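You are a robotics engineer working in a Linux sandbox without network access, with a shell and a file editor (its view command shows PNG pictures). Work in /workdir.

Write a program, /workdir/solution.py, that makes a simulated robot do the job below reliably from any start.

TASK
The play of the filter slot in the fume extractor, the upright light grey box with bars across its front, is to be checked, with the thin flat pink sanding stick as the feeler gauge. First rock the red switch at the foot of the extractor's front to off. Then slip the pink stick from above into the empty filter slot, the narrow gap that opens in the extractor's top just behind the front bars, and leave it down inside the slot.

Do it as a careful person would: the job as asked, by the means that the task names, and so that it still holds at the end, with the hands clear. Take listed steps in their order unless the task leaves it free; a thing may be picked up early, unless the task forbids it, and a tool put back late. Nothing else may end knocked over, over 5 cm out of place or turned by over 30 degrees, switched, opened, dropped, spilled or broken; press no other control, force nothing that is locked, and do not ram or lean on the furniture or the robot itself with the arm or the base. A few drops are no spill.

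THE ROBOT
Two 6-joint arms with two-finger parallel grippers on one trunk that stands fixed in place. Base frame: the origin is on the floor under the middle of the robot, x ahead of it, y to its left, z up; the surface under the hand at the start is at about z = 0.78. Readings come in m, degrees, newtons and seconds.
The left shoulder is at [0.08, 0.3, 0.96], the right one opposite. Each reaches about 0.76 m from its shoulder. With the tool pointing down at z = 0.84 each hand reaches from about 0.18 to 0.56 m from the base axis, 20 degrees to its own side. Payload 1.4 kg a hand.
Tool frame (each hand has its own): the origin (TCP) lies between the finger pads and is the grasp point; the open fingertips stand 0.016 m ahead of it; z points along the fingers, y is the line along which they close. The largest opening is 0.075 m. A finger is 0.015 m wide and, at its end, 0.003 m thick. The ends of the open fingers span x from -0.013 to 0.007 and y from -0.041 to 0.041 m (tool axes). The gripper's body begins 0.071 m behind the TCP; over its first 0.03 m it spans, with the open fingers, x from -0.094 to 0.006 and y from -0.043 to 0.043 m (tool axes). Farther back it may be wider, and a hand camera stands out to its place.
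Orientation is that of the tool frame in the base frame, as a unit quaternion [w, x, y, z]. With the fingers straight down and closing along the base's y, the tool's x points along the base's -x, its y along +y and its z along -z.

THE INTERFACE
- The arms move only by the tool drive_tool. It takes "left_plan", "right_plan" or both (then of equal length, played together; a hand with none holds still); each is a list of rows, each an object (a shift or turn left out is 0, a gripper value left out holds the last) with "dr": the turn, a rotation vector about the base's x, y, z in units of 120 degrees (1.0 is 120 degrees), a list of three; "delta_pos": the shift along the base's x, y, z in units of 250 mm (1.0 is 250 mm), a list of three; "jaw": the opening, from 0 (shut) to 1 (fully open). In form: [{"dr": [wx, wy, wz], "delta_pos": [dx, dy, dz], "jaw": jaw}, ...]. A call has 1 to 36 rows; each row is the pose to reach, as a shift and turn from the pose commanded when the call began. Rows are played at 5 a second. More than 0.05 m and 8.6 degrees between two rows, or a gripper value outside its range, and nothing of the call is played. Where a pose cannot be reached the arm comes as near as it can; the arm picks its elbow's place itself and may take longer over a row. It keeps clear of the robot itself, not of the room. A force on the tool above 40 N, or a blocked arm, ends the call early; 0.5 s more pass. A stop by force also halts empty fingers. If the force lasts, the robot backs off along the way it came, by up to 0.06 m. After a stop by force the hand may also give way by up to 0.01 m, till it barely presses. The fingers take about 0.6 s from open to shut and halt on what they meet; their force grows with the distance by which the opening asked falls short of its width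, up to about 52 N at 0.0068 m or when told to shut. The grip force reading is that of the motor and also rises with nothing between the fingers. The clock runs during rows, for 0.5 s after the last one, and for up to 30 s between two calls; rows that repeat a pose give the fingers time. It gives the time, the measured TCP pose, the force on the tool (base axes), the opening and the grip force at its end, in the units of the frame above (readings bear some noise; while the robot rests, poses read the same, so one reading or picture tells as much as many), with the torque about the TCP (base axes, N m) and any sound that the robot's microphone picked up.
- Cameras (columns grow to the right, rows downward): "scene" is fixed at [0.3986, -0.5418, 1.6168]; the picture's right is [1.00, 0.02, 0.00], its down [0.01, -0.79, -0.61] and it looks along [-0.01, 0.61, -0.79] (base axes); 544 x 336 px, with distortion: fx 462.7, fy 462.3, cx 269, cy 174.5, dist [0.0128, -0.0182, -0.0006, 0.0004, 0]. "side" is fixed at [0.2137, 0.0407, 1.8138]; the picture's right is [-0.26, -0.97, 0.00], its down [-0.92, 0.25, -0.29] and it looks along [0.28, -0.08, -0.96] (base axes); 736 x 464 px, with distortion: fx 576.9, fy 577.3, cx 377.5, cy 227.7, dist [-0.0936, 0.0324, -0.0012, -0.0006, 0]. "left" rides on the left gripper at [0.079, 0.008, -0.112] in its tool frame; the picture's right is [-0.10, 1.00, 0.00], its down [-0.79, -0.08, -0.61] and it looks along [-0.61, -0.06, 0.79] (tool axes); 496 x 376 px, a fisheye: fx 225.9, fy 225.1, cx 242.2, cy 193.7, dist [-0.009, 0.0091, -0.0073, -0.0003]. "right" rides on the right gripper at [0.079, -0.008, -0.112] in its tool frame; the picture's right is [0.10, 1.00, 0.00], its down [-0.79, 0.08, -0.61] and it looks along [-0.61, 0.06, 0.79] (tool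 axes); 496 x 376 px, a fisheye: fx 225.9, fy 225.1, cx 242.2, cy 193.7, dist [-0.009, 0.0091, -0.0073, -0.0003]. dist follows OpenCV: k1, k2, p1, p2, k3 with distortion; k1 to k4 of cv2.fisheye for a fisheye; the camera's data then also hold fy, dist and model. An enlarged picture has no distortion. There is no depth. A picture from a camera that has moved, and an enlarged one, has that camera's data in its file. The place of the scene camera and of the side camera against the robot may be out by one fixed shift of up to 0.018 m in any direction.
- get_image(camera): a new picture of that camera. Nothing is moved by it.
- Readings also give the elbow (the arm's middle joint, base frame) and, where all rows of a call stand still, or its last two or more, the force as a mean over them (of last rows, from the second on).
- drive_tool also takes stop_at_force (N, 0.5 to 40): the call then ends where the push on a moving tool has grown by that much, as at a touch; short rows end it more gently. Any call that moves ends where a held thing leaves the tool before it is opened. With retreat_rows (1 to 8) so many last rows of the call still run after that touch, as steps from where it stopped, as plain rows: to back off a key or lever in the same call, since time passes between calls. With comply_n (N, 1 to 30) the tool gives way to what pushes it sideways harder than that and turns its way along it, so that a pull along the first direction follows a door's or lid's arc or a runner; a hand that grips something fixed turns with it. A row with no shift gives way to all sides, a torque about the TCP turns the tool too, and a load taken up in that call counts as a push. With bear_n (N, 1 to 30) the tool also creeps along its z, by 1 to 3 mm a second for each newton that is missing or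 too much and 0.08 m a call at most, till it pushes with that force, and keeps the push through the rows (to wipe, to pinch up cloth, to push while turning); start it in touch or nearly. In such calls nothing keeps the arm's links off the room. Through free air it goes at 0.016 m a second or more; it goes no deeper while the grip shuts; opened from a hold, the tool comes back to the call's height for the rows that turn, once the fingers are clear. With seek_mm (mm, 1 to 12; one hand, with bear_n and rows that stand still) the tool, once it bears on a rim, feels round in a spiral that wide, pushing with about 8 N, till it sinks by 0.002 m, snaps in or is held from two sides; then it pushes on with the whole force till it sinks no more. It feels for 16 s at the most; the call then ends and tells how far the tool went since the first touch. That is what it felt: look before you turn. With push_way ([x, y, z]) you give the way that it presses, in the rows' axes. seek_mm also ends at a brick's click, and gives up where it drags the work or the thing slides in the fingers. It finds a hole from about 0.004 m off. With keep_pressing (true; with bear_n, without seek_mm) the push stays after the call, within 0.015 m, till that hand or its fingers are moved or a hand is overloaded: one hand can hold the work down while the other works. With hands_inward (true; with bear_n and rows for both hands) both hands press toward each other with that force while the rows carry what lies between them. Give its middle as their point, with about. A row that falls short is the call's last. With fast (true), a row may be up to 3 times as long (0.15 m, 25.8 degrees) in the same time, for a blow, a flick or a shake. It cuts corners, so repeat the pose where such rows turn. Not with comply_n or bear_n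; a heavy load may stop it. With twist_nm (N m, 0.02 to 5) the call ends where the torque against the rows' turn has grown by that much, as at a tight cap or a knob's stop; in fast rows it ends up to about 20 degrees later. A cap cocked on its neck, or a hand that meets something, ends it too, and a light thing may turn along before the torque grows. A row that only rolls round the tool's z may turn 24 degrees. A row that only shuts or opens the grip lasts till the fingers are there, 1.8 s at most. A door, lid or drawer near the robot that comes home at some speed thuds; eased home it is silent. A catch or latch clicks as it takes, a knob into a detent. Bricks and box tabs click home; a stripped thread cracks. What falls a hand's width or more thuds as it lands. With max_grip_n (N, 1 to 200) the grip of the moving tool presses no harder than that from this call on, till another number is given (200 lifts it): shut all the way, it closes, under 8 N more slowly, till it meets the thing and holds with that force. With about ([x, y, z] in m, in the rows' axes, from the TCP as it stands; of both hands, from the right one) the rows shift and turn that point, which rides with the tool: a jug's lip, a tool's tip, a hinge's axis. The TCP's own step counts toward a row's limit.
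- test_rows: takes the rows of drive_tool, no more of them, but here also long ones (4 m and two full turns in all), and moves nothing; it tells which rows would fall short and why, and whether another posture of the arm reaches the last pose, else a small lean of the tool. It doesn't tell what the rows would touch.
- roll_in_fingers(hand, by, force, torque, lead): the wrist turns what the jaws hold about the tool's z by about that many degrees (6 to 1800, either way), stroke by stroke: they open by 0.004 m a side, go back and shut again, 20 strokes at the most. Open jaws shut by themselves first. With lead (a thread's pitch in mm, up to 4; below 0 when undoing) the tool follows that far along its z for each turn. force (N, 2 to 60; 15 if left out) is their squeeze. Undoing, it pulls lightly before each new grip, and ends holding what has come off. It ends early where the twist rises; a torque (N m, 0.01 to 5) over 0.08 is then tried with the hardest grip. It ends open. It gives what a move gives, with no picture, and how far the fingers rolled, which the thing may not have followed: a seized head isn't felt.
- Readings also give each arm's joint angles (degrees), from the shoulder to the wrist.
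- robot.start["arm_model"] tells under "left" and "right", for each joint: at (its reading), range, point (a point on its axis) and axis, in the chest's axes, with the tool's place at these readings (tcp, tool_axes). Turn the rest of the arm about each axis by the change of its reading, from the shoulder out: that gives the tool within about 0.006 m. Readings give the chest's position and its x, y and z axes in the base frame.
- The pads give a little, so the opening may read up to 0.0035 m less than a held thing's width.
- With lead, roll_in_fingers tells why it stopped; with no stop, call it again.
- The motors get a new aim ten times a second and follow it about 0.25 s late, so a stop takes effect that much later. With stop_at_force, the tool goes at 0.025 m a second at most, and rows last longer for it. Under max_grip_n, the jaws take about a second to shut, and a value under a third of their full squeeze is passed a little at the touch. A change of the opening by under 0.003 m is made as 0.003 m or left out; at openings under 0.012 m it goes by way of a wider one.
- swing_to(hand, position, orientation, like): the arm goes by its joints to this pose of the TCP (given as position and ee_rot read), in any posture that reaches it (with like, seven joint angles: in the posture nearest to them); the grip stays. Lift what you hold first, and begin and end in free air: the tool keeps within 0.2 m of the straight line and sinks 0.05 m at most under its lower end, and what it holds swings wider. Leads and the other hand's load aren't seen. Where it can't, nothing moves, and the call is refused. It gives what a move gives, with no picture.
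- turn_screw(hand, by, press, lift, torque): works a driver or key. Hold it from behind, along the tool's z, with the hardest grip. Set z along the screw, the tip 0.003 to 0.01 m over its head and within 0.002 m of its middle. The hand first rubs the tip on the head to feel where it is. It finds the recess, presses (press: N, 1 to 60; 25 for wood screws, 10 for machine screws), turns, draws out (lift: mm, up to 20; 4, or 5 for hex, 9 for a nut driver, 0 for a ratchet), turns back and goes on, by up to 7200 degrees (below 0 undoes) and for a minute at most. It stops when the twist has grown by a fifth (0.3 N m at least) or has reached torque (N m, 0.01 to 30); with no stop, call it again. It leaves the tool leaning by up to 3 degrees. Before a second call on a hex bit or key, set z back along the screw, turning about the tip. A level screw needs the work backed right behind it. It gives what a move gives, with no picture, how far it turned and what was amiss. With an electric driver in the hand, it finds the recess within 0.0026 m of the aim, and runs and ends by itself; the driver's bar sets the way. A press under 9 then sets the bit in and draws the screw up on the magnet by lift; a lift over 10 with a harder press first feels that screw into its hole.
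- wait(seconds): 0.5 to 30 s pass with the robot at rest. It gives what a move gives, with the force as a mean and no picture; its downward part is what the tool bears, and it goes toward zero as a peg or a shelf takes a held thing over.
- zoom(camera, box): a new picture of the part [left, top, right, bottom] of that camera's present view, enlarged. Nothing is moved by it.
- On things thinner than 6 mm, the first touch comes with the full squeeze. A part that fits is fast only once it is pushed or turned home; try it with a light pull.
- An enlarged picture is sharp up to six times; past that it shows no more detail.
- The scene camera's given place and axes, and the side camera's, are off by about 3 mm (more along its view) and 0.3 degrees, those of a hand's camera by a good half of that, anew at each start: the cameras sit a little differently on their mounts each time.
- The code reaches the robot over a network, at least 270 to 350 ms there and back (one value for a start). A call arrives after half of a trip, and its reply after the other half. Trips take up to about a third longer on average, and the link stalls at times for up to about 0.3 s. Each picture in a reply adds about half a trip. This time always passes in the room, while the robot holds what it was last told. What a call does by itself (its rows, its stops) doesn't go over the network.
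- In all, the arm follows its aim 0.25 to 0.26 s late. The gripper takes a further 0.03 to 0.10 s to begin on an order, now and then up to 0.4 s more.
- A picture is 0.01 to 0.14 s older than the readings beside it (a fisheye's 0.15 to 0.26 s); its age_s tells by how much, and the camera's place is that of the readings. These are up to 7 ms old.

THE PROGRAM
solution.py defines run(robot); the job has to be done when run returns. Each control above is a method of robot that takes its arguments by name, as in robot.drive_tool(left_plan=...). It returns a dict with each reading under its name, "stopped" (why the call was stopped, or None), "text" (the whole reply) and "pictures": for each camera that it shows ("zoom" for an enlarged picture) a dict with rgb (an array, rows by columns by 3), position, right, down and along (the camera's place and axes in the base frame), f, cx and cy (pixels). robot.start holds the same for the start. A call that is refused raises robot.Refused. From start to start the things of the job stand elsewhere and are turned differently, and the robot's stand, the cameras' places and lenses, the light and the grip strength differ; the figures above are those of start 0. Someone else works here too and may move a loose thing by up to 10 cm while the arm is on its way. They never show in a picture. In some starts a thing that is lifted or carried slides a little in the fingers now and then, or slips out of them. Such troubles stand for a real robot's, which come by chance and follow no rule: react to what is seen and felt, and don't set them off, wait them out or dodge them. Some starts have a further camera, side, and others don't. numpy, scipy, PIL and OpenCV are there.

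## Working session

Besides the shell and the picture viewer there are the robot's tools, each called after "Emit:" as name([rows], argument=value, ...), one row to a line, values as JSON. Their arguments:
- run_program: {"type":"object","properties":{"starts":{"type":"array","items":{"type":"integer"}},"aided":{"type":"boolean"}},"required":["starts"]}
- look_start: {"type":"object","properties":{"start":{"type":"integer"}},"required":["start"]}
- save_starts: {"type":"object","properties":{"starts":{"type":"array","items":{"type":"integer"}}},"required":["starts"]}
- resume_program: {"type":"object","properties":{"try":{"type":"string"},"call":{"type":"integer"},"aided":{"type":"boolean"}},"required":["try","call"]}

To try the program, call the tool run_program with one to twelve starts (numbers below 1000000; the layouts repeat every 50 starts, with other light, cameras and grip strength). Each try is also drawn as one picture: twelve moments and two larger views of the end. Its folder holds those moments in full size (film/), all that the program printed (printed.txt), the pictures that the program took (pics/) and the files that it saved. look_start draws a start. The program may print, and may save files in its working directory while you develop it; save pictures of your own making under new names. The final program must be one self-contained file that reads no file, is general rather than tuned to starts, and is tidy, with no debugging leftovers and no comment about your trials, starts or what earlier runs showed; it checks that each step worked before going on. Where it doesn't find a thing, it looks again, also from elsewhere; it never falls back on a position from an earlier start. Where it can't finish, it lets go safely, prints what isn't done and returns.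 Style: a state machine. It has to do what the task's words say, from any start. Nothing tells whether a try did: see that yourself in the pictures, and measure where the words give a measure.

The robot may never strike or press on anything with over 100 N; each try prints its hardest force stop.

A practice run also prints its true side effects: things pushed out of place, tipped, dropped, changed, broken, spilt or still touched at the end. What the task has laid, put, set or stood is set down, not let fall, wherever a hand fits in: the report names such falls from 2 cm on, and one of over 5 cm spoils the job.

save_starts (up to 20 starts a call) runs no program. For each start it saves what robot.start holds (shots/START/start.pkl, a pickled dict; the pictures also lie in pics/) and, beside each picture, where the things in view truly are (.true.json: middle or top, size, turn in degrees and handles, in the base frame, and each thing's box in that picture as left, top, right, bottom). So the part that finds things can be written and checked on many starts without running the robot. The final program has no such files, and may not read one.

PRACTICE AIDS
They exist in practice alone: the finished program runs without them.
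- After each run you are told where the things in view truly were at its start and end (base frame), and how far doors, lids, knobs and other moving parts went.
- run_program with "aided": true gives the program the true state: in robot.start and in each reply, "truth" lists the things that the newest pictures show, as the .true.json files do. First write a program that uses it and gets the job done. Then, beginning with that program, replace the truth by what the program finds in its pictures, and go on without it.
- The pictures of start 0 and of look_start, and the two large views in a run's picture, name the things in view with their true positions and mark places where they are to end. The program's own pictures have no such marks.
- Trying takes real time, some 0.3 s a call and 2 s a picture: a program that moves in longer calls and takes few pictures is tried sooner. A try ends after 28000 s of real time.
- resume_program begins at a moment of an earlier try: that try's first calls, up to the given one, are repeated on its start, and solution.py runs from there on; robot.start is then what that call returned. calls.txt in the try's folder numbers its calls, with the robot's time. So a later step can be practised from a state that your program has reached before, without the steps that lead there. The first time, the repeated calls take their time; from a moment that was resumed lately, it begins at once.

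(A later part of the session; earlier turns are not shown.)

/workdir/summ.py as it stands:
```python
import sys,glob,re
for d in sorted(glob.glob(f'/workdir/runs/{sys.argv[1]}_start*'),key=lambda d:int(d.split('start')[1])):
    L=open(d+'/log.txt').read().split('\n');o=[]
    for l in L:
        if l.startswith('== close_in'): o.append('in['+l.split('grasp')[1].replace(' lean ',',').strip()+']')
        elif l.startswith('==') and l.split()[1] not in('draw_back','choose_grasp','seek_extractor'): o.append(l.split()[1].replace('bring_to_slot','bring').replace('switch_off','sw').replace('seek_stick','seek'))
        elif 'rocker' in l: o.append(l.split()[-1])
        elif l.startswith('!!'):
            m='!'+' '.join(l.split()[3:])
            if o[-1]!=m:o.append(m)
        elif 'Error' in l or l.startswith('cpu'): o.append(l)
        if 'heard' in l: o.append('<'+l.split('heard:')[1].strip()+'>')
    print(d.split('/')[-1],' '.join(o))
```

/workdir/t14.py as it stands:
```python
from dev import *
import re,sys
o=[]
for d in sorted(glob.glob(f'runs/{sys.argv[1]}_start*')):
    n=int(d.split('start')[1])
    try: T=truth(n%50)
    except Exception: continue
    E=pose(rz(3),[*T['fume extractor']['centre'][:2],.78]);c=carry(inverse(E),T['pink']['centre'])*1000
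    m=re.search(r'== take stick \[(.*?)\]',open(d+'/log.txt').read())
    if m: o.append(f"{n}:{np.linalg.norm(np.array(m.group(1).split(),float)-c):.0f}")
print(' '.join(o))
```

Emit:
run_program(starts=[2018,12004,13001,14003,15005,16007,17008,18010,19011,20012,21013,22014])

```text
start 2018: the program ran to its end; ended at 224 s after 134 calls; force stops 0; side effects: none; picture: runs/017_start2018/film.png
truly, at the start (base frame, m): extractor switch middle [0.527, -0.113, 0.803], turned to 12.0 degrees (shut -12.0, open 12.0); sanding stick middle [0.556, 0.214, 0.783], turned -83.0 degrees; extractor filter slot top [0.546, -0.044, 0.824], turned -87.0 degrees; airbrush needle stop middle [0.645, 0.345, 0.939], turned to 0.0 degrees (shut 0.0, open 270.0); fume extractor cord middle [0.626, -0.172, 0.807]; sanding stick middle [0.655, -0.224, 0.783], turned -90.0 degrees; airbrush holder middle [0.677, 0.365, 0.852], turned -90.0 degrees; sanding stick middle [0.685, -0.22, 0.783], turned -92.0 degrees; fume extractor middle [0.574, -0.043, 0.882], turned -87.0 degrees; extractor rotor middle [0.587, -0.042, 0.899], turned to 0.1 degrees (shut 0.0, open 360.0); airbrush middle [0.691, 0.395, 0.908], turned -134.0 degrees; airbrush trigger middle [0.705, 0.404, 0.919], turned to -0.0 degrees (shut 0.0, open 22.0); braided air hose middle [0.675, 0.124, 0.799]; airbrush cup lid middle [0.73, 0.225, 0.785], turned -90.0 degrees; fume extractor plug middle [0.697, -0.111, 0.801], turned -83.0 degrees; pressure knob middle [0.745, -0.18, 0.916], turned to 150.0 degrees (shut 0.0, open 300.0)
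truly, at the end (base frame, m): extractor switch middle [0.527, -0.113, 0.802], turned to -12.0 degrees (shut -12.0, open 12.0); sanding stick middle [0.543, -0.025, 0.895], turned -82.0 degrees; extractor filter slot top [0.546, -0.044, 0.824], turned -87.0 degrees; airbrush needle stop middle [0.645, 0.345, 0.939], turned to 0.0 degrees (shut 0.0, open 270.0); fume extractor cord middle [0.626, -0.172, 0.807]
truly, parts that move: extractor switch turns from -12 (shut) to 12 (open) degrees: 12 at the start, -12 to 12 on the way, -12 at the end; airbrush needle stop turns from 0 (shut) to 270 (open) degrees: 0 at the start, 0 to 0 on the way, 0 at the end; extractor rotor turns from 0 (shut) to 360 (open) degrees: 0.1 at the start, 0.1 to 0.1 on the way, 0.1 at the end; airbrush trigger turns from 0 (shut) to 22 (open) degrees: -0 at the start, -0 to -0 on the way, -0 at the end; pressure knob turns from 0 (shut) to 300 (open) degrees: 150 at the start, 150 to 150 on the way, 150 at the end; tank drain lever turns from 0 (shut) to 90 (open) degrees: 0 at the start, 0 to 0 on the way, 0 at the end; compressor switch turns from -12 (shut) to 12 (open) degrees: 12 at the start, 12 to 12 on the way, 12 at the end

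start 12004: the program ran to its end; ended at 213 s after 133 calls; force stops 0; side effects: none; picture: runs/017_start12004/film.png
truly, at the start (base frame, m): extractor switch middle [0.477, -0.213, 0.803], turned to 12.0 degrees (shut -12.0, open 12.0); sanding stick middle [0.443, 0.122, 0.783], turned -161.0 degrees; extractor filter slot top [0.496, -0.144, 0.824], turned -87.0 degrees; airbrush needle stop middle [0.595, 0.245, 0.939], turned to 0.0 degrees (shut 0.0, open 270.0); airbrush holder middle [0.627, 0.265, 0.852], turned -90.0 degrees; airbrush middle [0.641, 0.295, 0.908], turned -134.0 degrees; airbrush trigger middle [0.655, 0.304, 0.919], turned to -0.0 degrees (shut 0.0, open 22.0); fume extractor middle [0.524, -0.143, 0.882], turned -87.0 degrees; extractor rotor middle [0.537, -0.142, 0.899], turned to 0.1 degrees (shut 0.0, open 360.0); fume extractor cord middle [0.576, -0.272, 0.807]; sanding stick middle [0.605, -0.324, 0.783], turned -90.0 degrees; toothpick with putty middle [0.699, 0.361, 0.783], turned 59.0 degrees; model stowage box middle [0.61, 0.55, 0.79], turned -80.0 degrees; sanding stick middle [0.635, -0.32, 0.783], turned -92.0 degrees; small bent armour plate middle [0.724, 0.341, 0.785], turned 59.0 degrees; airbrush cup lid middle [0.68, 0.125, 0.785], turned -90.0 degrees
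truly, at the end (base frame, m): extractor switch middle [0.477, -0.213, 0.802], turned to -12.0 degrees (shut -12.0, open 12.0); sanding stick middle [0.496, -0.092, 0.895], turned 96.0 degrees; extractor filter slot top [0.496, -0.144, 0.824], turned -87.0 degrees; airbrush needle stop middle [0.595, 0.245, 0.939], turned to 0.0 degrees (shut 0.0, open 270.0); extractor rotor middle [0.537, -0.142, 0.899], turned to 0.1 degrees (shut 0.0, open 360.0); fume extractor middle [0.524, -0.143, 0.882], turned -87.0 degrees; fume extractor cord middle [0.576, -0.272, 0.807]; sanding stick middle [0.605, -0.324, 0.783], turned -90.0 degrees; airbrush middle [0.641, 0.295, 0.908], turned -134.0 degrees; airbrush trigger middle [0.655, 0.304, 0.919], turned to -0.0 degrees (shut 0.0, open 22.0); sanding stick middle [0.635, -0.32, 0.783], turned -92.0 degrees; airbrush holder middle [0.627, 0.265, 0.852], turned -90.0 degrees; pressure knob middle [0.695, -0.28, 0.916], turned to 150.0 degrees (shut 0.0, open 300.0)
truly, parts that move: extractor switch turns from -12 (shut) to 12 (open) degrees: 12 at the start, -12 to 12 on the way, -12 at the end; airbrush needle stop turns from 0 (shut) to 270 (open) degrees: 0 at the start, 0 to 0 on the way, 0 at the end; airbrush trigger turns from 0 (shut) to 22 (open) degrees: -0 at the start, -0 to -0 on the way, -0 at the end; extractor rotor turns from 0 (shut) to 360 (open) degrees: 0.1 at the start, 0.1 to 0.1 on the way, 0.1 at the end; pressure knob turns from 0 (shut) to 300 (open) degrees: 150 at the start, 150 to 150 on the way, 150 at the end; tank drain lever turns from 0 (shut) to 90 (open) degrees: 0 at the start, 0 to 0 on the way, 0 at the end; compressor switch turns from -12 (shut) to 12 (open) degrees: 12 at the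 start, 12 to 12 on the way, 12 at the end

start 13001: the program ran to its end; ended at 199 s after 132 calls; force stops 0; side effects: none; picture: runs/017_start13001/film.png
truly, at the start (base frame, m): extractor switch middle [0.427, -0.163, 0.803], turned to 12.0 degrees (shut -12.0, open 12.0); sanding stick middle [0.401, 0.206, 0.783], turned -92.0 degrees; extractor filter slot top [0.446, -0.094, 0.824], turned -87.0 degrees; airbrush needle stop middle [0.545, 0.295, 0.939], turned to 0.0 degrees (shut 0.0, open 270.0); fume extractor cord middle [0.526, -0.222, 0.807]; sanding stick middle [0.555, -0.274, 0.783], turned -90.0 degrees; airbrush holder middle [0.577, 0.315, 0.852], turned -90.0 degrees; airbrush middle [0.591, 0.345, 0.908], turned -134.0 degrees; sanding stick middle [0.585, -0.27, 0.783], turned -92.0 degrees; fume extractor middle [0.474, -0.093, 0.882], turned -87.0 degrees; extractor rotor middle [0.487, -0.092, 0.899], turned to 0.1 degrees (shut 0.0, open 360.0); fume extractor plug middle [0.597, -0.161, 0.801], turned -83.0 degrees; pressure knob middle [0.645, -0.23, 0.916], turned to 150.0 degrees (shut 0.0, open 300.0); airbrush cup lid middle [0.63, 0.175, 0.785], turned -90.0 degrees; braided air hose middle [0.575, 0.074, 0.799]; tank drain lever middle [0.698, -0.308, 0.864], turned to 0.0 degrees (shut 0.0, open 90.0)
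truly, at the end (base frame, m): extractor switch middle [0.427, -0.163, 0.802], turned to -12.0 degrees (shut -12.0, open 12.0); sanding stick middle [0.445, -0.074, 0.895], turned -84.0 degrees; extractor filter slot top [0.446, -0.094, 0.824], turned -87.0 degrees; airbrush needle stop middle [0.545, 0.295, 0.939], turned to 0.0 degrees (shut 0.0, open 270.0); airbrush middle [0.591, 0.345, 0.908], turned -134.0 degrees; fume extractor cord middle [0.526, -0.222, 0.807]; airbrush trigger middle [0.605, 0.354, 0.919], turned to -0.0 degrees (shut 0.0, open 22.0); extractor rotor middle [0.487, -0.092, 0.899], turned to 0.0 degrees (shut 0.0, open 360.0); fume extractor middle [0.474, -0.093, 0.882], turned -87.0 degrees; sanding stick middle [0.555, -0.274, 0.783], turned -90.0 degrees; airbrush holder middle [0.577, 0.315, 0.852], turned -90.0 degrees; sanding stick middle [0.585, -0.27, 0.783], turned -92.0 degrees; pressure knob middle [0.645, -0.23, 0.916], turned to 150.0 degrees (shut 0.0, open 300.0); fume extractor plug middle [0.597, -0.161, 0.801], turned -83.0 degrees; model stowage box middle [0.56, 0.6, 0.79], turned -80.0 degrees
truly, parts that move: extractor switch turns from -12 (shut) to 12 (open) degrees: 12 at the start, -12 to 12 on the way, -12 at the end; airbrush needle stop turns from 0 (shut) to 270 (open) degrees: 0 at the start, 0 to 0 on the way, 0 at the end; extractor rotor turns from 0 (shut) to 360 (open) degrees: 0.1 at the start, 0 to 0.1 on the way, 0 at the end; pressure knob turns from 0 (shut) to 300 (open) degrees: 150 at the start, 150 to 150 on the way, 150 at the end; tank drain lever turns from 0 (shut) to 90 (open) degrees: 0 at the start, 0 to 0 on the way, 0 at the end; compressor switch turns from -12 (shut) to 12 (open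) degrees: 12 at the start, 12 to 12 on the way, 12 at the end; airbrush trigger turns from 0 (shut) to 22 (open) degrees: -0 at the start, -0 to -0 on the way, -0 at the end

start 14003: the program ran to its end; ended at 226 s after 144 calls; force stops 0; side effects: none; picture: runs/017_start14003/film.png
truly, at the start (base frame, m): extractor switch middle [0.527, -0.163, 0.803], turned to 12.0 degrees (shut -12.0, open 12.0); sanding stick middle [0.548, 0.188, 0.783], turned 131.0 degrees; extractor filter slot top [0.546, -0.094, 0.824], turned -87.0 degrees; airbrush needle stop middle [0.645, 0.295, 0.939], turned to 0.0 degrees (shut 0.0, open 270.0); fume extractor cord middle [0.626, -0.222, 0.807]; fume extractor middle [0.574, -0.093, 0.882], turned -87.0 degrees; sanding stick middle [0.655, -0.274, 0.783], turned -90.0 degrees; extractor rotor middle [0.587, -0.092, 0.899], turned to 0.1 degrees (shut 0.0, open 360.0); airbrush holder middle [0.677, 0.315, 0.852], turned -90.0 degrees; sanding stick middle [0.685, -0.27, 0.783], turned -92.0 degrees; airbrush middle [0.691, 0.345, 0.908], turned -134.0 degrees; airbrush trigger middle [0.705, 0.354, 0.919], turned to -0.0 degrees (shut 0.0, open 22.0); fume extractor plug middle [0.697, -0.161, 0.801], turned -83.0 degrees; pressure knob middle [0.745, -0.23, 0.916], turned to 150.0 degrees (shut 0.0, open 300.0); braided air hose middle [0.675, 0.074, 0.799]; airbrush cup lid middle [0.73, 0.175, 0.785], turned -90.0 degrees
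truly, at the end (base frame, m): extractor switch middle [0.527, -0.163, 0.802], turned to -12.0 degrees (shut -12.0, open 12.0); sanding stick middle [0.544, -0.046, 0.895], turned 92.0 degrees; extractor filter slot top [0.546, -0.094, 0.824], turned -87.0 degrees; airbrush needle stop middle [0.645, 0.295, 0.939], turned to 0.0 degrees (shut 0.0, open 270.0); extractor rotor middle [0.587, -0.092, 0.899], turned to 0.1 degrees (shut 0.0, open 360.0); fume extractor cord middle [0.626, -0.222, 0.807]; fume extractor middle [0.574, -0.093, 0.882], turned -87.0 degrees
truly, parts that move: extractor switch turns from -12 (shut) to 12 (open) degrees: 12 at the start, -12 to 12 on the way, -12 at the end; airbrush needle stop turns from 0 (shut) to 270 (open) degrees: 0 at the start, 0 to 0 on the way, 0 at the end; extractor rotor turns from 0 (shut) to 360 (open) degrees: 0.1 at the start, 0.1 to 0.1 on the way, 0.1 at the end; airbrush trigger turns from 0 (shut) to 22 (open) degrees: -0 at the start, -0 to -0 on the way, -0 at the end; pressure knob turns from 0 (shut) to 300 (open) degrees: 150 at the start, 150 to 150 on the way, 150 at the end; tank drain lever turns from 0 (shut) to 90 (open) degrees: 0 at the start, 0 to 0 on the way, 0 at the end; compressor switch turns from -12 (shut) to 12 (open) degrees: 12 at the start, 12 to 12 on the way, 12 at the end

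start 15005: the program ran to its end; ended at 166 s after 102 calls; force stops 0; side effects: none; picture: runs/017_start15005/film.png
truly, at the start (base frame, m): extractor switch middle [0.427, -0.213, 0.803], turned to 12.0 degrees (shut -12.0, open 12.0); sanding stick middle [0.397, 0.124, 0.783], turned -155.0 degrees; extractor filter slot top [0.446, -0.144, 0.824], turned -87.0 degrees; airbrush needle stop middle [0.545, 0.245, 0.939], turned to 0.0 degrees (shut 0.0, open 270.0); airbrush holder middle [0.577, 0.265, 0.852], turned -90.0 degrees; airbrush middle [0.591, 0.295, 0.908], turned -134.0 degrees; airbrush trigger middle [0.605, 0.304, 0.919], turned to -0.0 degrees (shut 0.0, open 22.0); fume extractor cord middle [0.526, -0.272, 0.807]; fume extractor middle [0.474, -0.143, 0.882], turned -87.0 degrees; extractor rotor middle [0.487, -0.142, 0.899], turned to 0.1 degrees (shut 0.0, open 360.0); sanding stick middle [0.555, -0.324, 0.783], turned -90.0 degrees; toothpick with putty middle [0.649, 0.361, 0.783], turned 59.0 degrees; sanding stick middle [0.585, -0.32, 0.783], turned -92.0 degrees; small bent armour plate middle [0.674, 0.341, 0.785], turned 59.0 degrees; airbrush cup lid middle [0.63, 0.125, 0.785], turned -90.0 degrees; fume extractor plug middle [0.597, -0.211, 0.801], turned -83.0 degrees
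truly, at the end (base frame, m): extractor switch middle [0.427, -0.213, 0.802], turned to -12.0 degrees (shut -12.0, open 12.0); sanding stick middle [0.445, -0.095, 0.895], turned 89.0 degrees; extractor filter slot top [0.446, -0.144, 0.824], turned -87.0 degrees; airbrush needle stop middle [0.545, 0.245, 0.939], turned to 0.0 degrees (shut 0.0, open 270.0); extractor rotor middle [0.487, -0.142, 0.899], turned to 0.1 degrees (shut 0.0, open 360.0); fume extractor cord middle [0.526, -0.272, 0.807]; fume extractor middle [0.474, -0.143, 0.882], turned -87.0 degrees; airbrush middle [0.591, 0.295, 0.908], turned -134.0 degrees; airbrush trigger middle [0.605, 0.304, 0.919], turned to -0.0 degrees (shut 0.0, open 22.0); sanding stick middle [0.555, -0.324, 0.783], turned -90.0 degrees; airbrush holder middle [0.577, 0.265, 0.852], turned -90.0 degrees; sanding stick middle [0.585, -0.32, 0.783], turned -92.0 degrees; pressure knob middle [0.645, -0.28, 0.916], turned to 150.0 degrees (shut 0.0, open 300.0); model stowage box middle [0.56, 0.55, 0.79], turned -80.0 degrees; fume extractor plug middle [0.597, -0.211, 0.801], turned -83.0 degrees; long side armour plate middle [0.553, 0.619, 0.782], turned -84.0 degrees
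truly, parts that move: extractor switch turns from -12 (shut) to 12 (open) degrees: 12 at the start, -12 to 12 on the way, -12 at the end; airbrush needle stop turns from 0 (shut) to 270 (open) degrees: 0 at the start, 0 to 0 on the way, 0 at the end; airbrush trigger turns from 0 (shut) to 22 (open) degrees: -0 at the start, -0 to -0 on the way, -0 at the end; extractor rotor turns from 0 (shut) to 360 (open) degrees: 0.1 at the start, 0.1 to 0.1 on the way, 0.1 at the end; pressure knob turns from 0 (shut) to 300 (open) degrees: 150 at the start, 150 to 150 on the way, 150 at the end; compressor switch turns from -12 (shut) to 12 (open) degrees: 12 at the start, 12 to 12 on the way, 12 at the end; tank drain lever turns from 0 (shut) to 90 (open) degrees: 0 at the start, 0 to 0 on the way, 0 at the end

start 16007: the program ran to its end; ended at 156 s after 104 calls; force stops 0; side effects: none; picture: runs/017_start16007/film.png
truly, at the start (base frame, m): extractor switch middle [0.427, -0.113, 0.803], turned to 12.0 degrees (shut -12.0, open 12.0); sanding stick middle [0.392, 0.229, 0.783], turned -87.0 degrees; extractor filter slot top [0.446, -0.044, 0.824], turned -87.0 degrees; airbrush needle stop middle [0.545, 0.345, 0.939], turned to 0.0 degrees (shut 0.0, open 270.0); fume extractor cord middle [0.526, -0.172, 0.807]; sanding stick middle [0.555, -0.224, 0.783], turned -90.0 degrees; airbrush holder middle [0.577, 0.365, 0.852], turned -90.0 degrees; sanding stick middle [0.585, -0.22, 0.783], turned -92.0 degrees; airbrush middle [0.591, 0.395, 0.908], turned -134.0 degrees; airbrush cup lid middle [0.63, 0.225, 0.785], turned -90.0 degrees; braided air hose middle [0.575, 0.124, 0.799]; fume extractor middle [0.474, -0.043, 0.882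], turned -87.0 degrees; extractor rotor middle [0.487, -0.042, 0.899], turned to 0.1 degrees (shut 0.0, open 360.0); pressure knob middle [0.645, -0.18, 0.916], turned to 150.0 degrees (shut 0.0, open 300.0); fume extractor plug middle [0.597, -0.111, 0.801], turned -83.0 degrees; spring cover plate middle [0.682, 0.221, 0.844], turned -90.0 degrees
truly, at the end (base frame, m): extractor switch middle [0.427, -0.114, 0.802], turned to -12.0 degrees (shut -12.0, open 12.0); sanding stick middle [0.446, -0.023, 0.895], turned -85.0 degrees; extractor filter slot top [0.446, -0.044, 0.824], turned -87.0 degrees; airbrush needle stop middle [0.545, 0.345, 0.939], turned to 0.0 degrees (shut 0.0, open 270.0); airbrush middle [0.591, 0.395, 0.908], turned -134.0 degrees; airbrush trigger middle [0.605, 0.404, 0.919], turned to -0.0 degrees (shut 0.0, open 22.0); airbrush holder middle [0.577, 0.365, 0.852], turned -90.0 degrees; fume extractor cord middle [0.526, -0.172, 0.807]; sanding stick middle [0.555, -0.224, 0.783], turned -90.0 degrees; extractor rotor middle [0.488, -0.042, 0.899], turned to 0.0 degrees (shut 0.0, open 360.0); fume extractor middle [0.474, -0.043, 0.882], turned -87.0 degrees; sanding stick middle [0.585, -0.22, 0.783], turned -92.0 degrees; pressure knob middle [0.645, -0.18, 0.916], turned to 150.0 degrees (shut 0.0, open 300.0); braided air hose middle [0.575, 0.124, 0.799]; airbrush cup lid middle [0.63, 0.225, 0.785], turned -90.0 degrees; toothpick with putty middle [0.649, 0.461, 0.783], turned 59.0 degrees
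truly, parts that move: extractor switch turns from -12 (shut) to 12 (open) degrees: 12 at the start, -12 to 12 on the way, -12 at the end; airbrush needle stop turns from 0 (shut) to 270 (open) degrees: 0 at the start, 0 to 0 on the way, 0 at the end; extractor rotor turns from 0 (shut) to 360 (open) degrees: 0.1 at the start, 0 to 0.1 on the way, 0 at the end; pressure knob turns from 0 (shut) to 300 (open) degrees: 150 at the start, 150 to 150 on the way, 150 at the end; tank drain lever turns from 0 (shut) to 90 (open) degrees: 0 at the start, 0 to 0 on the way, 0 at the end; compressor switch turns from -12 (shut) to 12 (open) degrees: 12 at the start, 12 to 12 on the way, 12 at the end; airbrush trigger turns from 0 (shut) to 22 (open) degrees: -0 at the start, -0 to -0 on the way, -0 at the end

start 17008: the program ran to its end; ended at 162 s after 104 calls; force stops 0; side effects: none; picture: runs/017_start17008/film.png
truly, at the start (base frame, m): extractor switch middle [0.527, -0.163, 0.803], turned to 12.0 degrees (shut -12.0, open 12.0); sanding stick middle [0.485, 0.066, 0.783], turned 71.0 degrees; extractor filter slot top [0.546, -0.094, 0.824], turned -87.0 degrees; airbrush needle stop middle [0.645, 0.295, 0.939], turned to 0.0 degrees (shut 0.0, open 270.0); fume extractor cord middle [0.626, -0.222, 0.807]; fume extractor middle [0.574, -0.093, 0.882], turned -87.0 degrees; sanding stick middle [0.655, -0.274, 0.783], turned -90.0 degrees; extractor rotor middle [0.587, -0.092, 0.899], turned to 0.1 degrees (shut 0.0, open 360.0); airbrush holder middle [0.677, 0.315, 0.852], turned -90.0 degrees; airbrush middle [0.691, 0.345, 0.908], turned -134.0 degrees; sanding stick middle [0.685, -0.27, 0.783], turned -92.0 degrees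; airbrush trigger middle [0.705, 0.354, 0.919], turned to -0.0 degrees (shut 0.0, open 22.0); fume extractor plug middle [0.697, -0.161, 0.801], turned -83.0 degrees; pressure knob middle [0.745, -0.23, 0.916], turned to 150.0 degrees (shut 0.0, open 300.0); braided air hose middle [0.675, 0.074, 0.799]; airbrush cup lid middle [0.73, 0.175, 0.785], turned -90.0 degrees
truly, at the end (base frame, m): extractor switch middle [0.527, -0.163, 0.802], turned to -12.0 degrees (shut -12.0, open 12.0); sanding stick middle [0.541, -0.047, 0.895], turned 93.0 degrees; extractor filter slot top [0.546, -0.094, 0.824], turned -87.0 degrees; airbrush needle stop middle [0.645, 0.295, 0.939], turned to 0.0 degrees (shut 0.0, open 270.0); extractor rotor middle [0.587, -0.092, 0.899], turned to 0.0 degrees (shut 0.0, open 360.0); fume extractor cord middle [0.626, -0.222, 0.807]; fume extractor middle [0.574, -0.093, 0.882], turned -87.0 degrees
truly, parts that move: extractor switch turns from -12 (shut) to 12 (open) degrees: 12 at the start, -12 to 12 on the way, -12 at the end; airbrush needle stop turns from 0 (shut) to 270 (open) degrees: 0 at the start, 0 to 0 on the way, 0 at the end; extractor rotor turns from 0 (shut) to 360 (open) degrees: 0.1 at the start, 0 to 0.1 on the way, 0 at the end; airbrush trigger turns from 0 (shut) to 22 (open) degrees: -0 at the start, -0 to -0 on the way, -0 at the end; pressure knob turns from 0 (shut) to 300 (open) degrees: 150 at the start, 150 to 150 on the way, 150 at the end; tank drain lever turns from 0 (shut) to 90 (open) degrees: 0 at the start, 0 to 0 on the way, 0 at the end; compressor switch turns from -12 (shut) to 12 (open) degrees: 12 at the start, 12 to 12 on the way, 12 at the end

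start 18010: the program ran to its end; ended at 152 s after 99 calls; force stops 0; side effects: none; picture: runs/017_start18010/film.png
truly, at the start (base frame, m): extractor switch middle [0.427, -0.113, 0.803], turned to 12.0 degrees (shut -12.0, open 12.0); sanding stick middle [0.422, 0.139, 0.783], turned 29.0 degrees; extractor filter slot top [0.446, -0.044, 0.824], turned -87.0 degrees; airbrush needle stop middle [0.545, 0.345, 0.939], turned to 0.0 degrees (shut 0.0, open 270.0); fume extractor cord middle [0.526, -0.172, 0.807]; airbrush holder middle [0.577, 0.365, 0.852], turned -90.0 degrees; sanding stick middle [0.555, -0.224, 0.783], turned -90.0 degrees; airbrush middle [0.591, 0.395, 0.908], turned -134.0 degrees; sanding stick middle [0.585, -0.22, 0.783], turned -92.0 degrees; airbrush trigger middle [0.605, 0.404, 0.919], turned to -0.0 degrees (shut 0.0, open 22.0); airbrush cup lid middle [0.63, 0.225, 0.785], turned -90.0 degrees; braided air hose middle [0.575, 0.124, 0.799]; fume extractor middle [0.474, -0.043, 0.882], turned -87.0 degrees; extractor rotor middle [0.487, -0.042, 0.899], turned to 0.1 degrees (shut 0.0, open 360.0); pressure knob middle [0.645, -0.18, 0.916], turned to 150.0 degrees (shut 0.0, open 300.0); fume extractor plug middle [0.597, -0.111, 0.801], turned -83.0 degrees
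truly, at the end (base frame, m): extractor switch middle [0.427, -0.113, 0.802], turned to -12.0 degrees (shut -12.0, open 12.0); sanding stick middle [0.446, -0.024, 0.895], turned -165.0 degrees; extractor filter slot top [0.446, -0.044, 0.824], turned -87.0 degrees; airbrush needle stop middle [0.545, 0.345, 0.939], turned to 0.0 degrees (shut 0.0, open 270.0); airbrush middle [0.591, 0.395, 0.908], turned -134.0 degrees; airbrush trigger middle [0.605, 0.404, 0.919], turned to -0.0 degrees (shut 0.0, open 22.0); fume extractor cord middle [0.526, -0.172, 0.807]; airbrush holder middle [0.577, 0.365, 0.852], turned -90.0 degrees; sanding stick middle [0.555, -0.224, 0.783], turned -90.0 degrees; extractor rotor middle [0.487, -0.042, 0.899], turned to 0.0 degrees (shut 0.0, open 360.0); fume extractor middle [0.474, -0.043, 0.882], turned -87.0 degrees; sanding stick middle [0.585, -0.22, 0.783], turned -92.0 degrees; pressure knob middle [0.645, -0.18, 0.916], turned to 150.0 degrees (shut 0.0, open 300.0); braided air hose middle [0.575, 0.124, 0.799]
truly, parts that move: extractor switch turns from -12 (shut) to 12 (open) degrees: 12 at the start, -12 to 12 on the way, -12 at the end; airbrush needle stop turns from 0 (shut) to 270 (open) degrees: 0 at the start, 0 to 0 on the way, 0 at the end; airbrush trigger turns from 0 (shut) to 22 (open) degrees: -0 at the start, -0 to -0 on the way, -0 at the end; extractor rotor turns from 0 (shut) to 360 (open) degrees: 0.1 at the start, 0 to 0.1 on the way, 0 at the end; pressure knob turns from 0 (shut) to 300 (open) degrees: 150 at the start, 150 to 150 on the way, 150 at the end; tank drain lever turns from 0 (shut) to 90 (open) degrees: 0 at the start, 0 to 0 on the way, 0 at the end; compressor switch turns from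 -12 (shut) to 12 (open) degrees: 12 at the start, 12 to 12 on the way, 12 at the end

start 19011: the program ran to its end; ended at 202 s after 134 calls; force stops 0; side effects: none; picture: runs/017_start19011/film.png
truly, at the start (base frame, m): extractor switch middle [0.427, -0.163, 0.803], turned to 12.0 degrees (shut -12.0, open 12.0); sanding stick middle [0.445, 0.172, 0.783], turned -39.0 degrees; extractor filter slot top [0.446, -0.094, 0.824], turned -87.0 degrees; fume extractor cord middle [0.526, -0.222, 0.807]; sanding stick middle [0.555, -0.274, 0.783], turned -90.0 degrees; airbrush holder middle [0.577, 0.315, 0.852], turned -90.0 degrees; airbrush middle [0.591, 0.345, 0.908], turned -134.0 degrees; sanding stick middle [0.585, -0.27, 0.783], turned -92.0 degrees; airbrush trigger middle [0.605, 0.354, 0.919], turned to -0.0 degrees (shut 0.0, open 22.0); fume extractor middle [0.474, -0.093, 0.882], turned -87.0 degrees; extractor rotor middle [0.487, -0.092, 0.899], turned to 0.1 degrees (shut 0.0, open 360.0); fume extractor plug middle [0.597, -0.161, 0.801], turned -83.0 degrees; pressure knob middle [0.645, -0.23, 0.916], turned to 150.0 degrees (shut 0.0, open 300.0); airbrush cup lid middle [0.63, 0.175, 0.785], turned -90.0 degrees; toothpick with putty middle [0.649, 0.411, 0.783], turned 59.0 degrees; tank drain lever middle [0.698, -0.308, 0.864], turned to 0.0 degrees (shut 0.0, open 90.0)
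truly, at the end (base frame, m): extractor switch middle [0.427, -0.163, 0.802], turned to -12.0 degrees (shut -12.0, open 12.0); sanding stick middle [0.445, -0.075, 0.895], turned -88.0 degrees; extractor filter slot top [0.446, -0.094, 0.824], turned -87.0 degrees; airbrush needle stop middle [0.545, 0.295, 0.939], turned to 0.0 degrees (shut 0.0, open 270.0); fume extractor cord middle [0.526, -0.222, 0.807]; airbrush middle [0.591, 0.345, 0.908], turned -134.0 degrees; airbrush trigger middle [0.605, 0.354, 0.919], turned to -0.0 degrees (shut 0.0, open 22.0); extractor rotor middle [0.487, -0.092, 0.899], turned to 0.0 degrees (shut 0.0, open 360.0); fume extractor middle [0.474, -0.093, 0.882], turned -87.0 degrees; sanding stick middle [0.555, -0.274, 0.783], turned -90.0 degrees; airbrush holder middle [0.577, 0.315, 0.852], turned -90.0 degrees; sanding stick middle [0.585, -0.27, 0.783], turned -92.0 degrees; pressure knob middle [0.645, -0.23, 0.916], turned to 150.0 degrees (shut 0.0, open 300.0); fume extractor plug middle [0.597, -0.161, 0.801], turned -83.0 degrees; model stowage box middle [0.56, 0.6, 0.79], turned -80.0 degrees; toothpick with putty middle [0.649, 0.411, 0.783], turned 59.0 degrees
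truly, parts that move: extractor switch turns from -12 (shut) to 12 (open) degrees: 12 at the start, -12 to 12 on the way, -12 at the end; airbrush trigger turns from 0 (shut) to 22 (open) degrees: -0 at the start, -0 to -0 on the way, -0 at the end; extractor rotor turns from 0 (shut) to 360 (open) degrees: 0.1 at the start, 0 to 0.1 on the way, 0 at the end; pressure knob turns from 0 (shut) to 300 (open) degrees: 150 at the start, 150 to 150 on the way, 150 at the end; tank drain lever turns from 0 (shut) to 90 (open) degrees: 0 at the start, 0 to 0 on the way, 0 at the end; compressor switch turns from -12 (shut) to 12 (open) degrees: 12 at the start, 12 to 12 on the way, 12 at the end; airbrush needle stop turns from 0 (shut) to 270 (open) degrees: 0 at the start, 0 to 0 on the way, 0 at the end

start 20012: the program ran to its end; ended at 157 s after 106 calls; force stops 0; side effects: none; picture: runs/017_start20012/film.png
truly, at the start (base frame, m): extractor switch middle [0.477, -0.163, 0.803], turned to 12.0 degrees (shut -12.0, open 12.0); sanding stick middle [0.442, 0.145, 0.783], turned -124.0 degrees; extractor filter slot top [0.496, -0.094, 0.824], turned -87.0 degrees; airbrush needle stop middle [0.595, 0.295, 0.939], turned to 0.0 degrees (shut 0.0, open 270.0); fume extractor cord middle [0.576, -0.222, 0.807]; sanding stick middle [0.605, -0.274, 0.783], turned -90.0 degrees; airbrush holder middle [0.627, 0.315, 0.852], turned -90.0 degrees; fume extractor middle [0.524, -0.093, 0.882], turned -87.0 degrees; extractor rotor middle [0.537, -0.092, 0.899], turned to 0.1 degrees (shut 0.0, open 360.0); airbrush middle [0.641, 0.345, 0.908], turned -134.0 degrees; sanding stick middle [0.635, -0.27, 0.783], turned -92.0 degrees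; airbrush trigger middle [0.655, 0.354, 0.919], turned to -0.0 degrees (shut 0.0, open 22.0); fume extractor plug middle [0.647, -0.161, 0.801], turned -83.0 degrees; pressure knob middle [0.695, -0.23, 0.916], turned to 150.0 degrees (shut 0.0, open 300.0); airbrush cup lid middle [0.68, 0.175, 0.785], turned -90.0 degrees; braided air hose middle [0.625, 0.074, 0.799]
truly, at the end (base frame, m): extractor switch middle [0.477, -0.163, 0.802], turned to -12.0 degrees (shut -12.0, open 12.0); sanding stick middle [0.497, -0.074, 0.895], turned 92.0 degrees; extractor filter slot top [0.496, -0.094, 0.824], turned -87.0 degrees; airbrush needle stop middle [0.595, 0.295, 0.939], turned to 0.0 degrees (shut 0.0, open 270.0); fume extractor cord middle [0.576, -0.222, 0.807]; extractor rotor middle [0.537, -0.092, 0.899], turned to 0.1 degrees (shut 0.0, open 360.0); fume extractor middle [0.524, -0.093, 0.882], turned -87.0 degrees; airbrush middle [0.641, 0.345, 0.908], turned -134.0 degrees; airbrush trigger middle [0.655, 0.354, 0.919], turned to -0.0 degrees (shut 0.0, open 22.0); sanding stick middle [0.605, -0.274, 0.783], turned -90.0 degrees; airbrush holder middle [0.627, 0.315, 0.852], turned -90.0 degrees; sanding stick middle [0.635, -0.27, 0.783], turned -92.0 degrees
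truly, parts that move: extractor switch turns from -12 (shut) to 12 (open) degrees: 12 at the start, -12 to 12 on the way, -12 at the end; airbrush needle stop turns from 0 (shut) to 270 (open) degrees: 0 at the start, 0 to 0 on the way, 0 at the end; extractor rotor turns from 0 (shut) to 360 (open) degrees: 0.1 at the start, 0.1 to 0.1 on the way, 0.1 at the end; airbrush trigger turns from 0 (shut) to 22 (open) degrees: -0 at the start, -0 to -0 on the way, -0 at the end; pressure knob turns from 0 (shut) to 300 (open) degrees: 150 at the start, 150 to 150 on the way, 150 at the end; tank drain lever turns from 0 (shut) to 90 (open) degrees: 0 at the start, 0 to 0 on the way, 0 at the end; compressor switch turns from -12 (shut) to 12 (open) degrees: 12 at the start, 12 to 12 on the way, 12 at the end

start 21013: the program ran to its end; ended at 207 s after 136 calls; force stops 0; side effects: none; picture: runs/017_start21013/film.png
truly, at the start (base frame, m): extractor switch middle [0.527, -0.113, 0.803], turned to 12.0 degrees (shut -12.0, open 12.0); sanding stick middle [0.473, 0.108, 0.783], turned -10.0 degrees; extractor filter slot top [0.546, -0.044, 0.824], turned -87.0 degrees; fume extractor cord middle [0.626, -0.172, 0.807]; sanding stick middle [0.655, -0.224, 0.783], turned -90.0 degrees; airbrush holder middle [0.677, 0.365, 0.852], turned -90.0 degrees; sanding stick middle [0.685, -0.22, 0.783], turned -92.0 degrees; fume extractor middle [0.574, -0.043, 0.882], turned -87.0 degrees; extractor rotor middle [0.587, -0.042, 0.899], turned to 0.1 degrees (shut 0.0, open 360.0); airbrush middle [0.691, 0.395, 0.908], turned -134.0 degrees; airbrush trigger middle [0.705, 0.404, 0.919], turned to -0.0 degrees (shut 0.0, open 22.0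); braided air hose middle [0.675, 0.124, 0.799]; airbrush cup lid middle [0.73, 0.225, 0.785], turned -90.0 degrees; fume extractor plug middle [0.697, -0.111, 0.801], turned -83.0 degrees; pressure knob middle [0.745, -0.18, 0.916], turned to 150.0 degrees (shut 0.0, open 300.0); spring cover plate middle [0.782, 0.221, 0.844], turned -90.0 degrees
truly, at the end (base frame, m): extractor switch middle [0.527, -0.113, 0.802], turned to -12.0 degrees (shut -12.0, open 12.0); sanding stick middle [0.544, -0.027, 0.895], turned -89.0 degrees; extractor filter slot top [0.546, -0.044, 0.824], turned -87.0 degrees; airbrush needle stop middle [0.645, 0.345, 0.939], turned to 0.0 degrees (shut 0.0, open 270.0); airbrush middle [0.691, 0.395, 0.908], turned -134.0 degrees; airbrush trigger middle [0.705, 0.404, 0.919], turned to -0.0 degrees (shut 0.0, open 22.0)
truly, parts that move: extractor switch turns from -12 (shut) to 12 (open) degrees: 12 at the start, -12 to 12 on the way, -12 at the end; extractor rotor turns from 0 (shut) to 360 (open) degrees: 0.1 at the start, 0 to 0.1 on the way, 0 at the end; airbrush trigger turns from 0 (shut) to 22 (open) degrees: -0 at the start, -0 to -0 on the way, -0 at the end; pressure knob turns from 0 (shut) to 300 (open) degrees: 150 at the start, 150 to 150 on the way, 150 at the end; tank drain lever turns from 0 (shut) to 90 (open) degrees: 0 at the start, 0 to 0 on the way, 0 at the end; compressor switch turns from -12 (shut) to 12 (open) degrees: 12 at the start, 12 to 12 on the way, 12 at the end; airbrush needle stop turns from 0 (shut) to 270 (open) degrees: 0 at the start, 0 to 0 on the way, 0 at the end

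start 22014: the program ran to its end; ended at 191 s after 124 calls; force stops 0; side effects: none; picture: runs/017_start22014/film.png
truly, at the start (base frame, m): extractor switch middle [0.427, -0.113, 0.803], turned to 12.0 degrees (shut -12.0, open 12.0); sanding stick middle [0.429, 0.15, 0.783], turned 138.0 degrees; extractor filter slot top [0.446, -0.044, 0.824], turned -87.0 degrees; fume extractor cord middle [0.526, -0.172, 0.807]; sanding stick middle [0.555, -0.224, 0.783], turned -90.0 degrees; airbrush holder middle [0.577, 0.365, 0.852], turned -90.0 degrees; sanding stick middle [0.585, -0.22, 0.783], turned -92.0 degrees; airbrush middle [0.591, 0.395, 0.908], turned -134.0 degrees; airbrush trigger middle [0.605, 0.404, 0.919], turned to -0.0 degrees (shut 0.0, open 22.0); braided air hose middle [0.575, 0.124, 0.799]; airbrush cup lid middle [0.63, 0.225, 0.785], turned -90.0 degrees; fume extractor middle [0.474, -0.043, 0.882], turned -87.0 degrees; extractor rotor middle [0.487, -0.042, 0.899], turned to 0.1 degrees (shut 0.0, open 360.0); pressure knob middle [0.645, -0.18, 0.916], turned to 150.0 degrees (shut 0.0, open 300.0); fume extractor plug middle [0.597, -0.111, 0.801], turned -83.0 degrees; spring cover plate middle [0.682, 0.221, 0.844], turned -90.0 degrees
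truly, at the end (base frame, m): extractor switch middle [0.427, -0.113, 0.802], turned to -12.0 degrees (shut -12.0, open 12.0); sanding stick middle [0.445, -0.025, 0.895], turned -87.0 degrees; extractor filter slot top [0.446, -0.044, 0.824], turned -87.0 degrees; airbrush needle stop middle [0.545, 0.345, 0.939], turned to 0.0 degrees (shut 0.0, open 270.0); airbrush middle [0.591, 0.395, 0.908], turned -134.0 degrees; airbrush trigger middle [0.605, 0.404, 0.919], turned to -0.0 degrees (shut 0.0, open 22.0); fume extractor cord middle [0.526, -0.172, 0.807]; airbrush holder middle [0.577, 0.365, 0.852], turned -90.0 degrees; sanding stick middle [0.555, -0.224, 0.783], turned -90.0 degrees; extractor rotor middle [0.487, -0.042, 0.899], turned to 0.1 degrees (shut 0.0, open 360.0); fume extractor middle [0.474, -0.043, 0.882], turned -87.0 degrees; sanding stick middle [0.585, -0.22, 0.783], turned -92.0 degrees; pressure knob middle [0.645, -0.18, 0.916], turned to 150.0 degrees (shut 0.0, open 300.0)
truly, parts that move: extractor switch turns from -12 (shut) to 12 (open) degrees: 12 at the start, -12 to 12 on the way, -12 at the end; airbrush trigger turns from 0 (shut) to 22 (open) degrees: -0 at the start, -0 to -0 on the way, -0 at the end; extractor rotor turns from 0 (shut) to 360 (open) degrees: 0.1 at the start, 0.1 to 0.1 on the way, 0.1 at the end; pressure knob turns from 0 (shut) to 300 (open) degrees: 150 at the start, 150 to 150 on the way, 150 at the end; tank drain lever turns from 0 (shut) to 90 (open) degrees: 0 at the start, 0 to 0 on the way, 0 at the end; compressor switch turns from -12 (shut) to 12 (open) degrees: 12 at the start, 12 to 12 on the way, 12 at the end; airbrush needle stop turns from 0 (shut) to 270 (open) degrees: 0 at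 the start, 0 to 0 on the way, 0 at the end
```

```bash
cd /workdir; python3 summ.py 017 | cut -c1-200; cat runs/017_*/printed.txt | sort | uniq -c; python3 t14.py 017; cat runs/017_start18010/log.txt | tail -42 | cut -c1-150
```

```text
017_start2018 sw 12 <click> -8 seek in[0,-15 shift] take lay_handy in[-58,15 direct] take bring lower let_go check -6 finish cpu 42
017_start12004 sw 12 <click> -8 seek in[0,0 shift] take lay_handy in[-58,15 direct] take bring lower let_go check -10 finish cpu 29
017_start13001 sw 12 <click> -8 seek in[0,0 shift] take lay_handy in[-58,15 direct] take bring lower let_go check -8 finish cpu 21
017_start14003 sw 11 <click> -8 seek in[0,-15 shift] take lay_handy in[-58,15 direct] take bring lower let_go check -9 finish cpu 22
017_start15005 sw 11 <click> -9 seek in[-58,15 direct] take bring lower let_go check -10 finish cpu 28
017_start16007 sw 11 <click> -9 seek in[-58,15 direct] take bring lower let_go check -8 finish cpu 17
017_start17008 sw 11 <click> -9 seek in[-58,15 direct] take bring lower let_go check -9 finish cpu 17
017_start18010 sw 11 <click> -8 seek in[-58,15 direct] take bring lower let_go check -7 finish cpu 18
017_start19011 sw 11 <click> -9 seek in[0,-15 shift] take lay_handy in[-58,15 direct] take bring lower let_go check -8 finish cpu 19
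017_start20012 sw 12 <click> -9 seek in[-58,15 direct] take bring lower let_go check -9 finish cpu 19
017_start21013 sw 12 <click> -8 seek in[0,-40 shift] take lay_handy in[-58,15 direct] take bring lower let_go check -7 finish cpu 20
017_start22014 sw 11 <click> -8 seek in[0,-30 shift] take lay_handy in[-58,15 direct] take bring lower let_go check -8 finish cpu 25
12004:3 13001:8 14003:12 15005:4 16007:4 17008:2 18010:3 19011:4 20012:3 2018:8 21013:4 22014:3
  112s l n2 tip [-32.9  19.  274.2] F [ 0.  -1.5  1.9] w 17.8 g 60 foot [-29.5  19.3 151.7] ax [ -0.8   0.2 -57.3] 
  113s l n2 tip [-32.4  19.6 263.8] F [ 0.2 -1.8  1.3] w 17.8 g 60 foot [-27.2  19.6 141.4] ax [  0.    0.  -57.3] 
  114s l n2 tip [-33.9  20.  256.1] F [ 0.6 -1.4  2.1] w 17.8 g 60 foot [-28.7  19.9 133.7] ax [  0.   -0.1 -57.3] 
  115s l n2 tip [-34.   20.8 249.8] F [-0.5  0.3  2.1] w 17.8 g 60 foot [-28.5  20.1 127.5] ax [  0.2  -0.3 -57.3] 
  117s l n2 tip [-34.2  19.5 246. ] F [0.6 0.  3. ] w 17.8 g 60 foot [-28.5  19.5 123.6] ax [  0.3  -0.  -57.3] 
  look 24 l  
    fix [ -3.2   4.7 -19.3] [ 0.1  0.9 -0.3]
  look 25 l [187, 0, 282, 217] 
    load tip [-52.4   0.    5.2] lean 16.2 side 0.6 centre [-28.2  21.7 194.2] ax [  1.5  -0.3 -57.3]
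  120s l n2 tip [-34.4  23.2 241.2] F [-1.6  3.2 -3.1] w 17.8 g 61 foot [-29.8  24.5 118.8] ax [ -0.3   0.6 -57.3] 
  121s l n2 tip [-32.5  17.9 237.8] F [ 0.5 -0.6  2.6] w 17.8 g 59 foot [-26.4  16.8 115.4] ax [  0.4  -0.5 -57.3] 
  122s l n2 tip [-33.5  20.3 228.5] F [ 0.  -0.4  1.7] w 17.8 g 60 foot [-28.3  20.7 106.1] ax [ -0.    0.2 -57.3] 
  123s l n2 tip [-34.   19.7 221.1] F [-0.7  0.2  1. ] w 17.8 g 60 foot [-29.2  20.   98.6] ax [ -0.2   0.1 -57.3] 
  124s l n2 tip [-33.4  19.5 210.4] F [ 1.  -2.7  1.6] w 17.8 g 60 foot [-28.2  19.2  88. ] ax [ -0.   -0.1 -57.3] 
  126s l n2 tip [-34.   19.5 203.5] F [ 0.5 -0.5  0.8] w 17.8 g 60 foot [-28.5  18.9  81.2] ax [  0.1  -0.3 -57.3] 
  look 26 l  
    fix [ -2.9   4.2 -19.9] [ 0.1  1.4 -0.7]
  look 27 l [187, 0, 283, 220] 
    load tip [-52.4   0.1   5.2] lean 16.2 side 0.4 centre [-28.9  18.6 150.3] ax [ -0.4  -0.3 -57.3]
  129s l n2 tip [-33.1  18.6 194.6] F [ 0.  -1.   1.6] w 17.8 g 60 foot [-28.6  19.1  72.2] ax [ -0.3   0.2 -57.3] 
  130s l n2 tip [-33.6  19.8 188. ] F [-1.8  0.5  1. ] w 17.8 g 60 foot [-28.3  19.8  65.6] ax [  0.1  -0.1 -57.3] 
  look 28 l  
    fix [ -2.1   5.3 -19.7] [-0.1  1.4 -0.8]
== let_go 
  133s l n4 tip [-32.8  21.2 187.5] F [-0.2  1.8  0.6] w 33.9 g 0  
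  135s l n7 tip [-33.1  22.3 203.9] F [ 0.9  0.6 -3.5] w 33.9 g 0  
  136s l n2 tip [-32.7  21.1 217.9] F [ 1.5 -0.1 -2.2] w 33.9 g 0  
  138s l n6 tip [-110.2   18.1  224.3] F [ 2.4 -3.1  0.3] w 33.9 g 0  
== check 
  144s l n24 tip [-182.4  416.9  220.8] F [ 3.2 -1.1  2. ] w 33.9 g 0  
  146s r n8 tip [-164.4 -194.7  254.8] F [-2.2  0.1 -3.9] w 0.0 g 45  
  look 29 r  
    fix [-0.6  1.2 -0.3] [ 1.3 -1.3  0.1]
  look 30 r [254, 38, 384, 189] 
  look 31 r  
    fix [-0.7  1.1 -0.2] [ 1.3 -1.4  0.1]
  look 32 r [260, 13, 350, 103] 
    rocker -7
    slotted True
== finish 
  152s r n8 tip [-213.9 -307.2  224. ] F [1.5 1.1 0.5] w 0.0 g 45  
cpu 18
```

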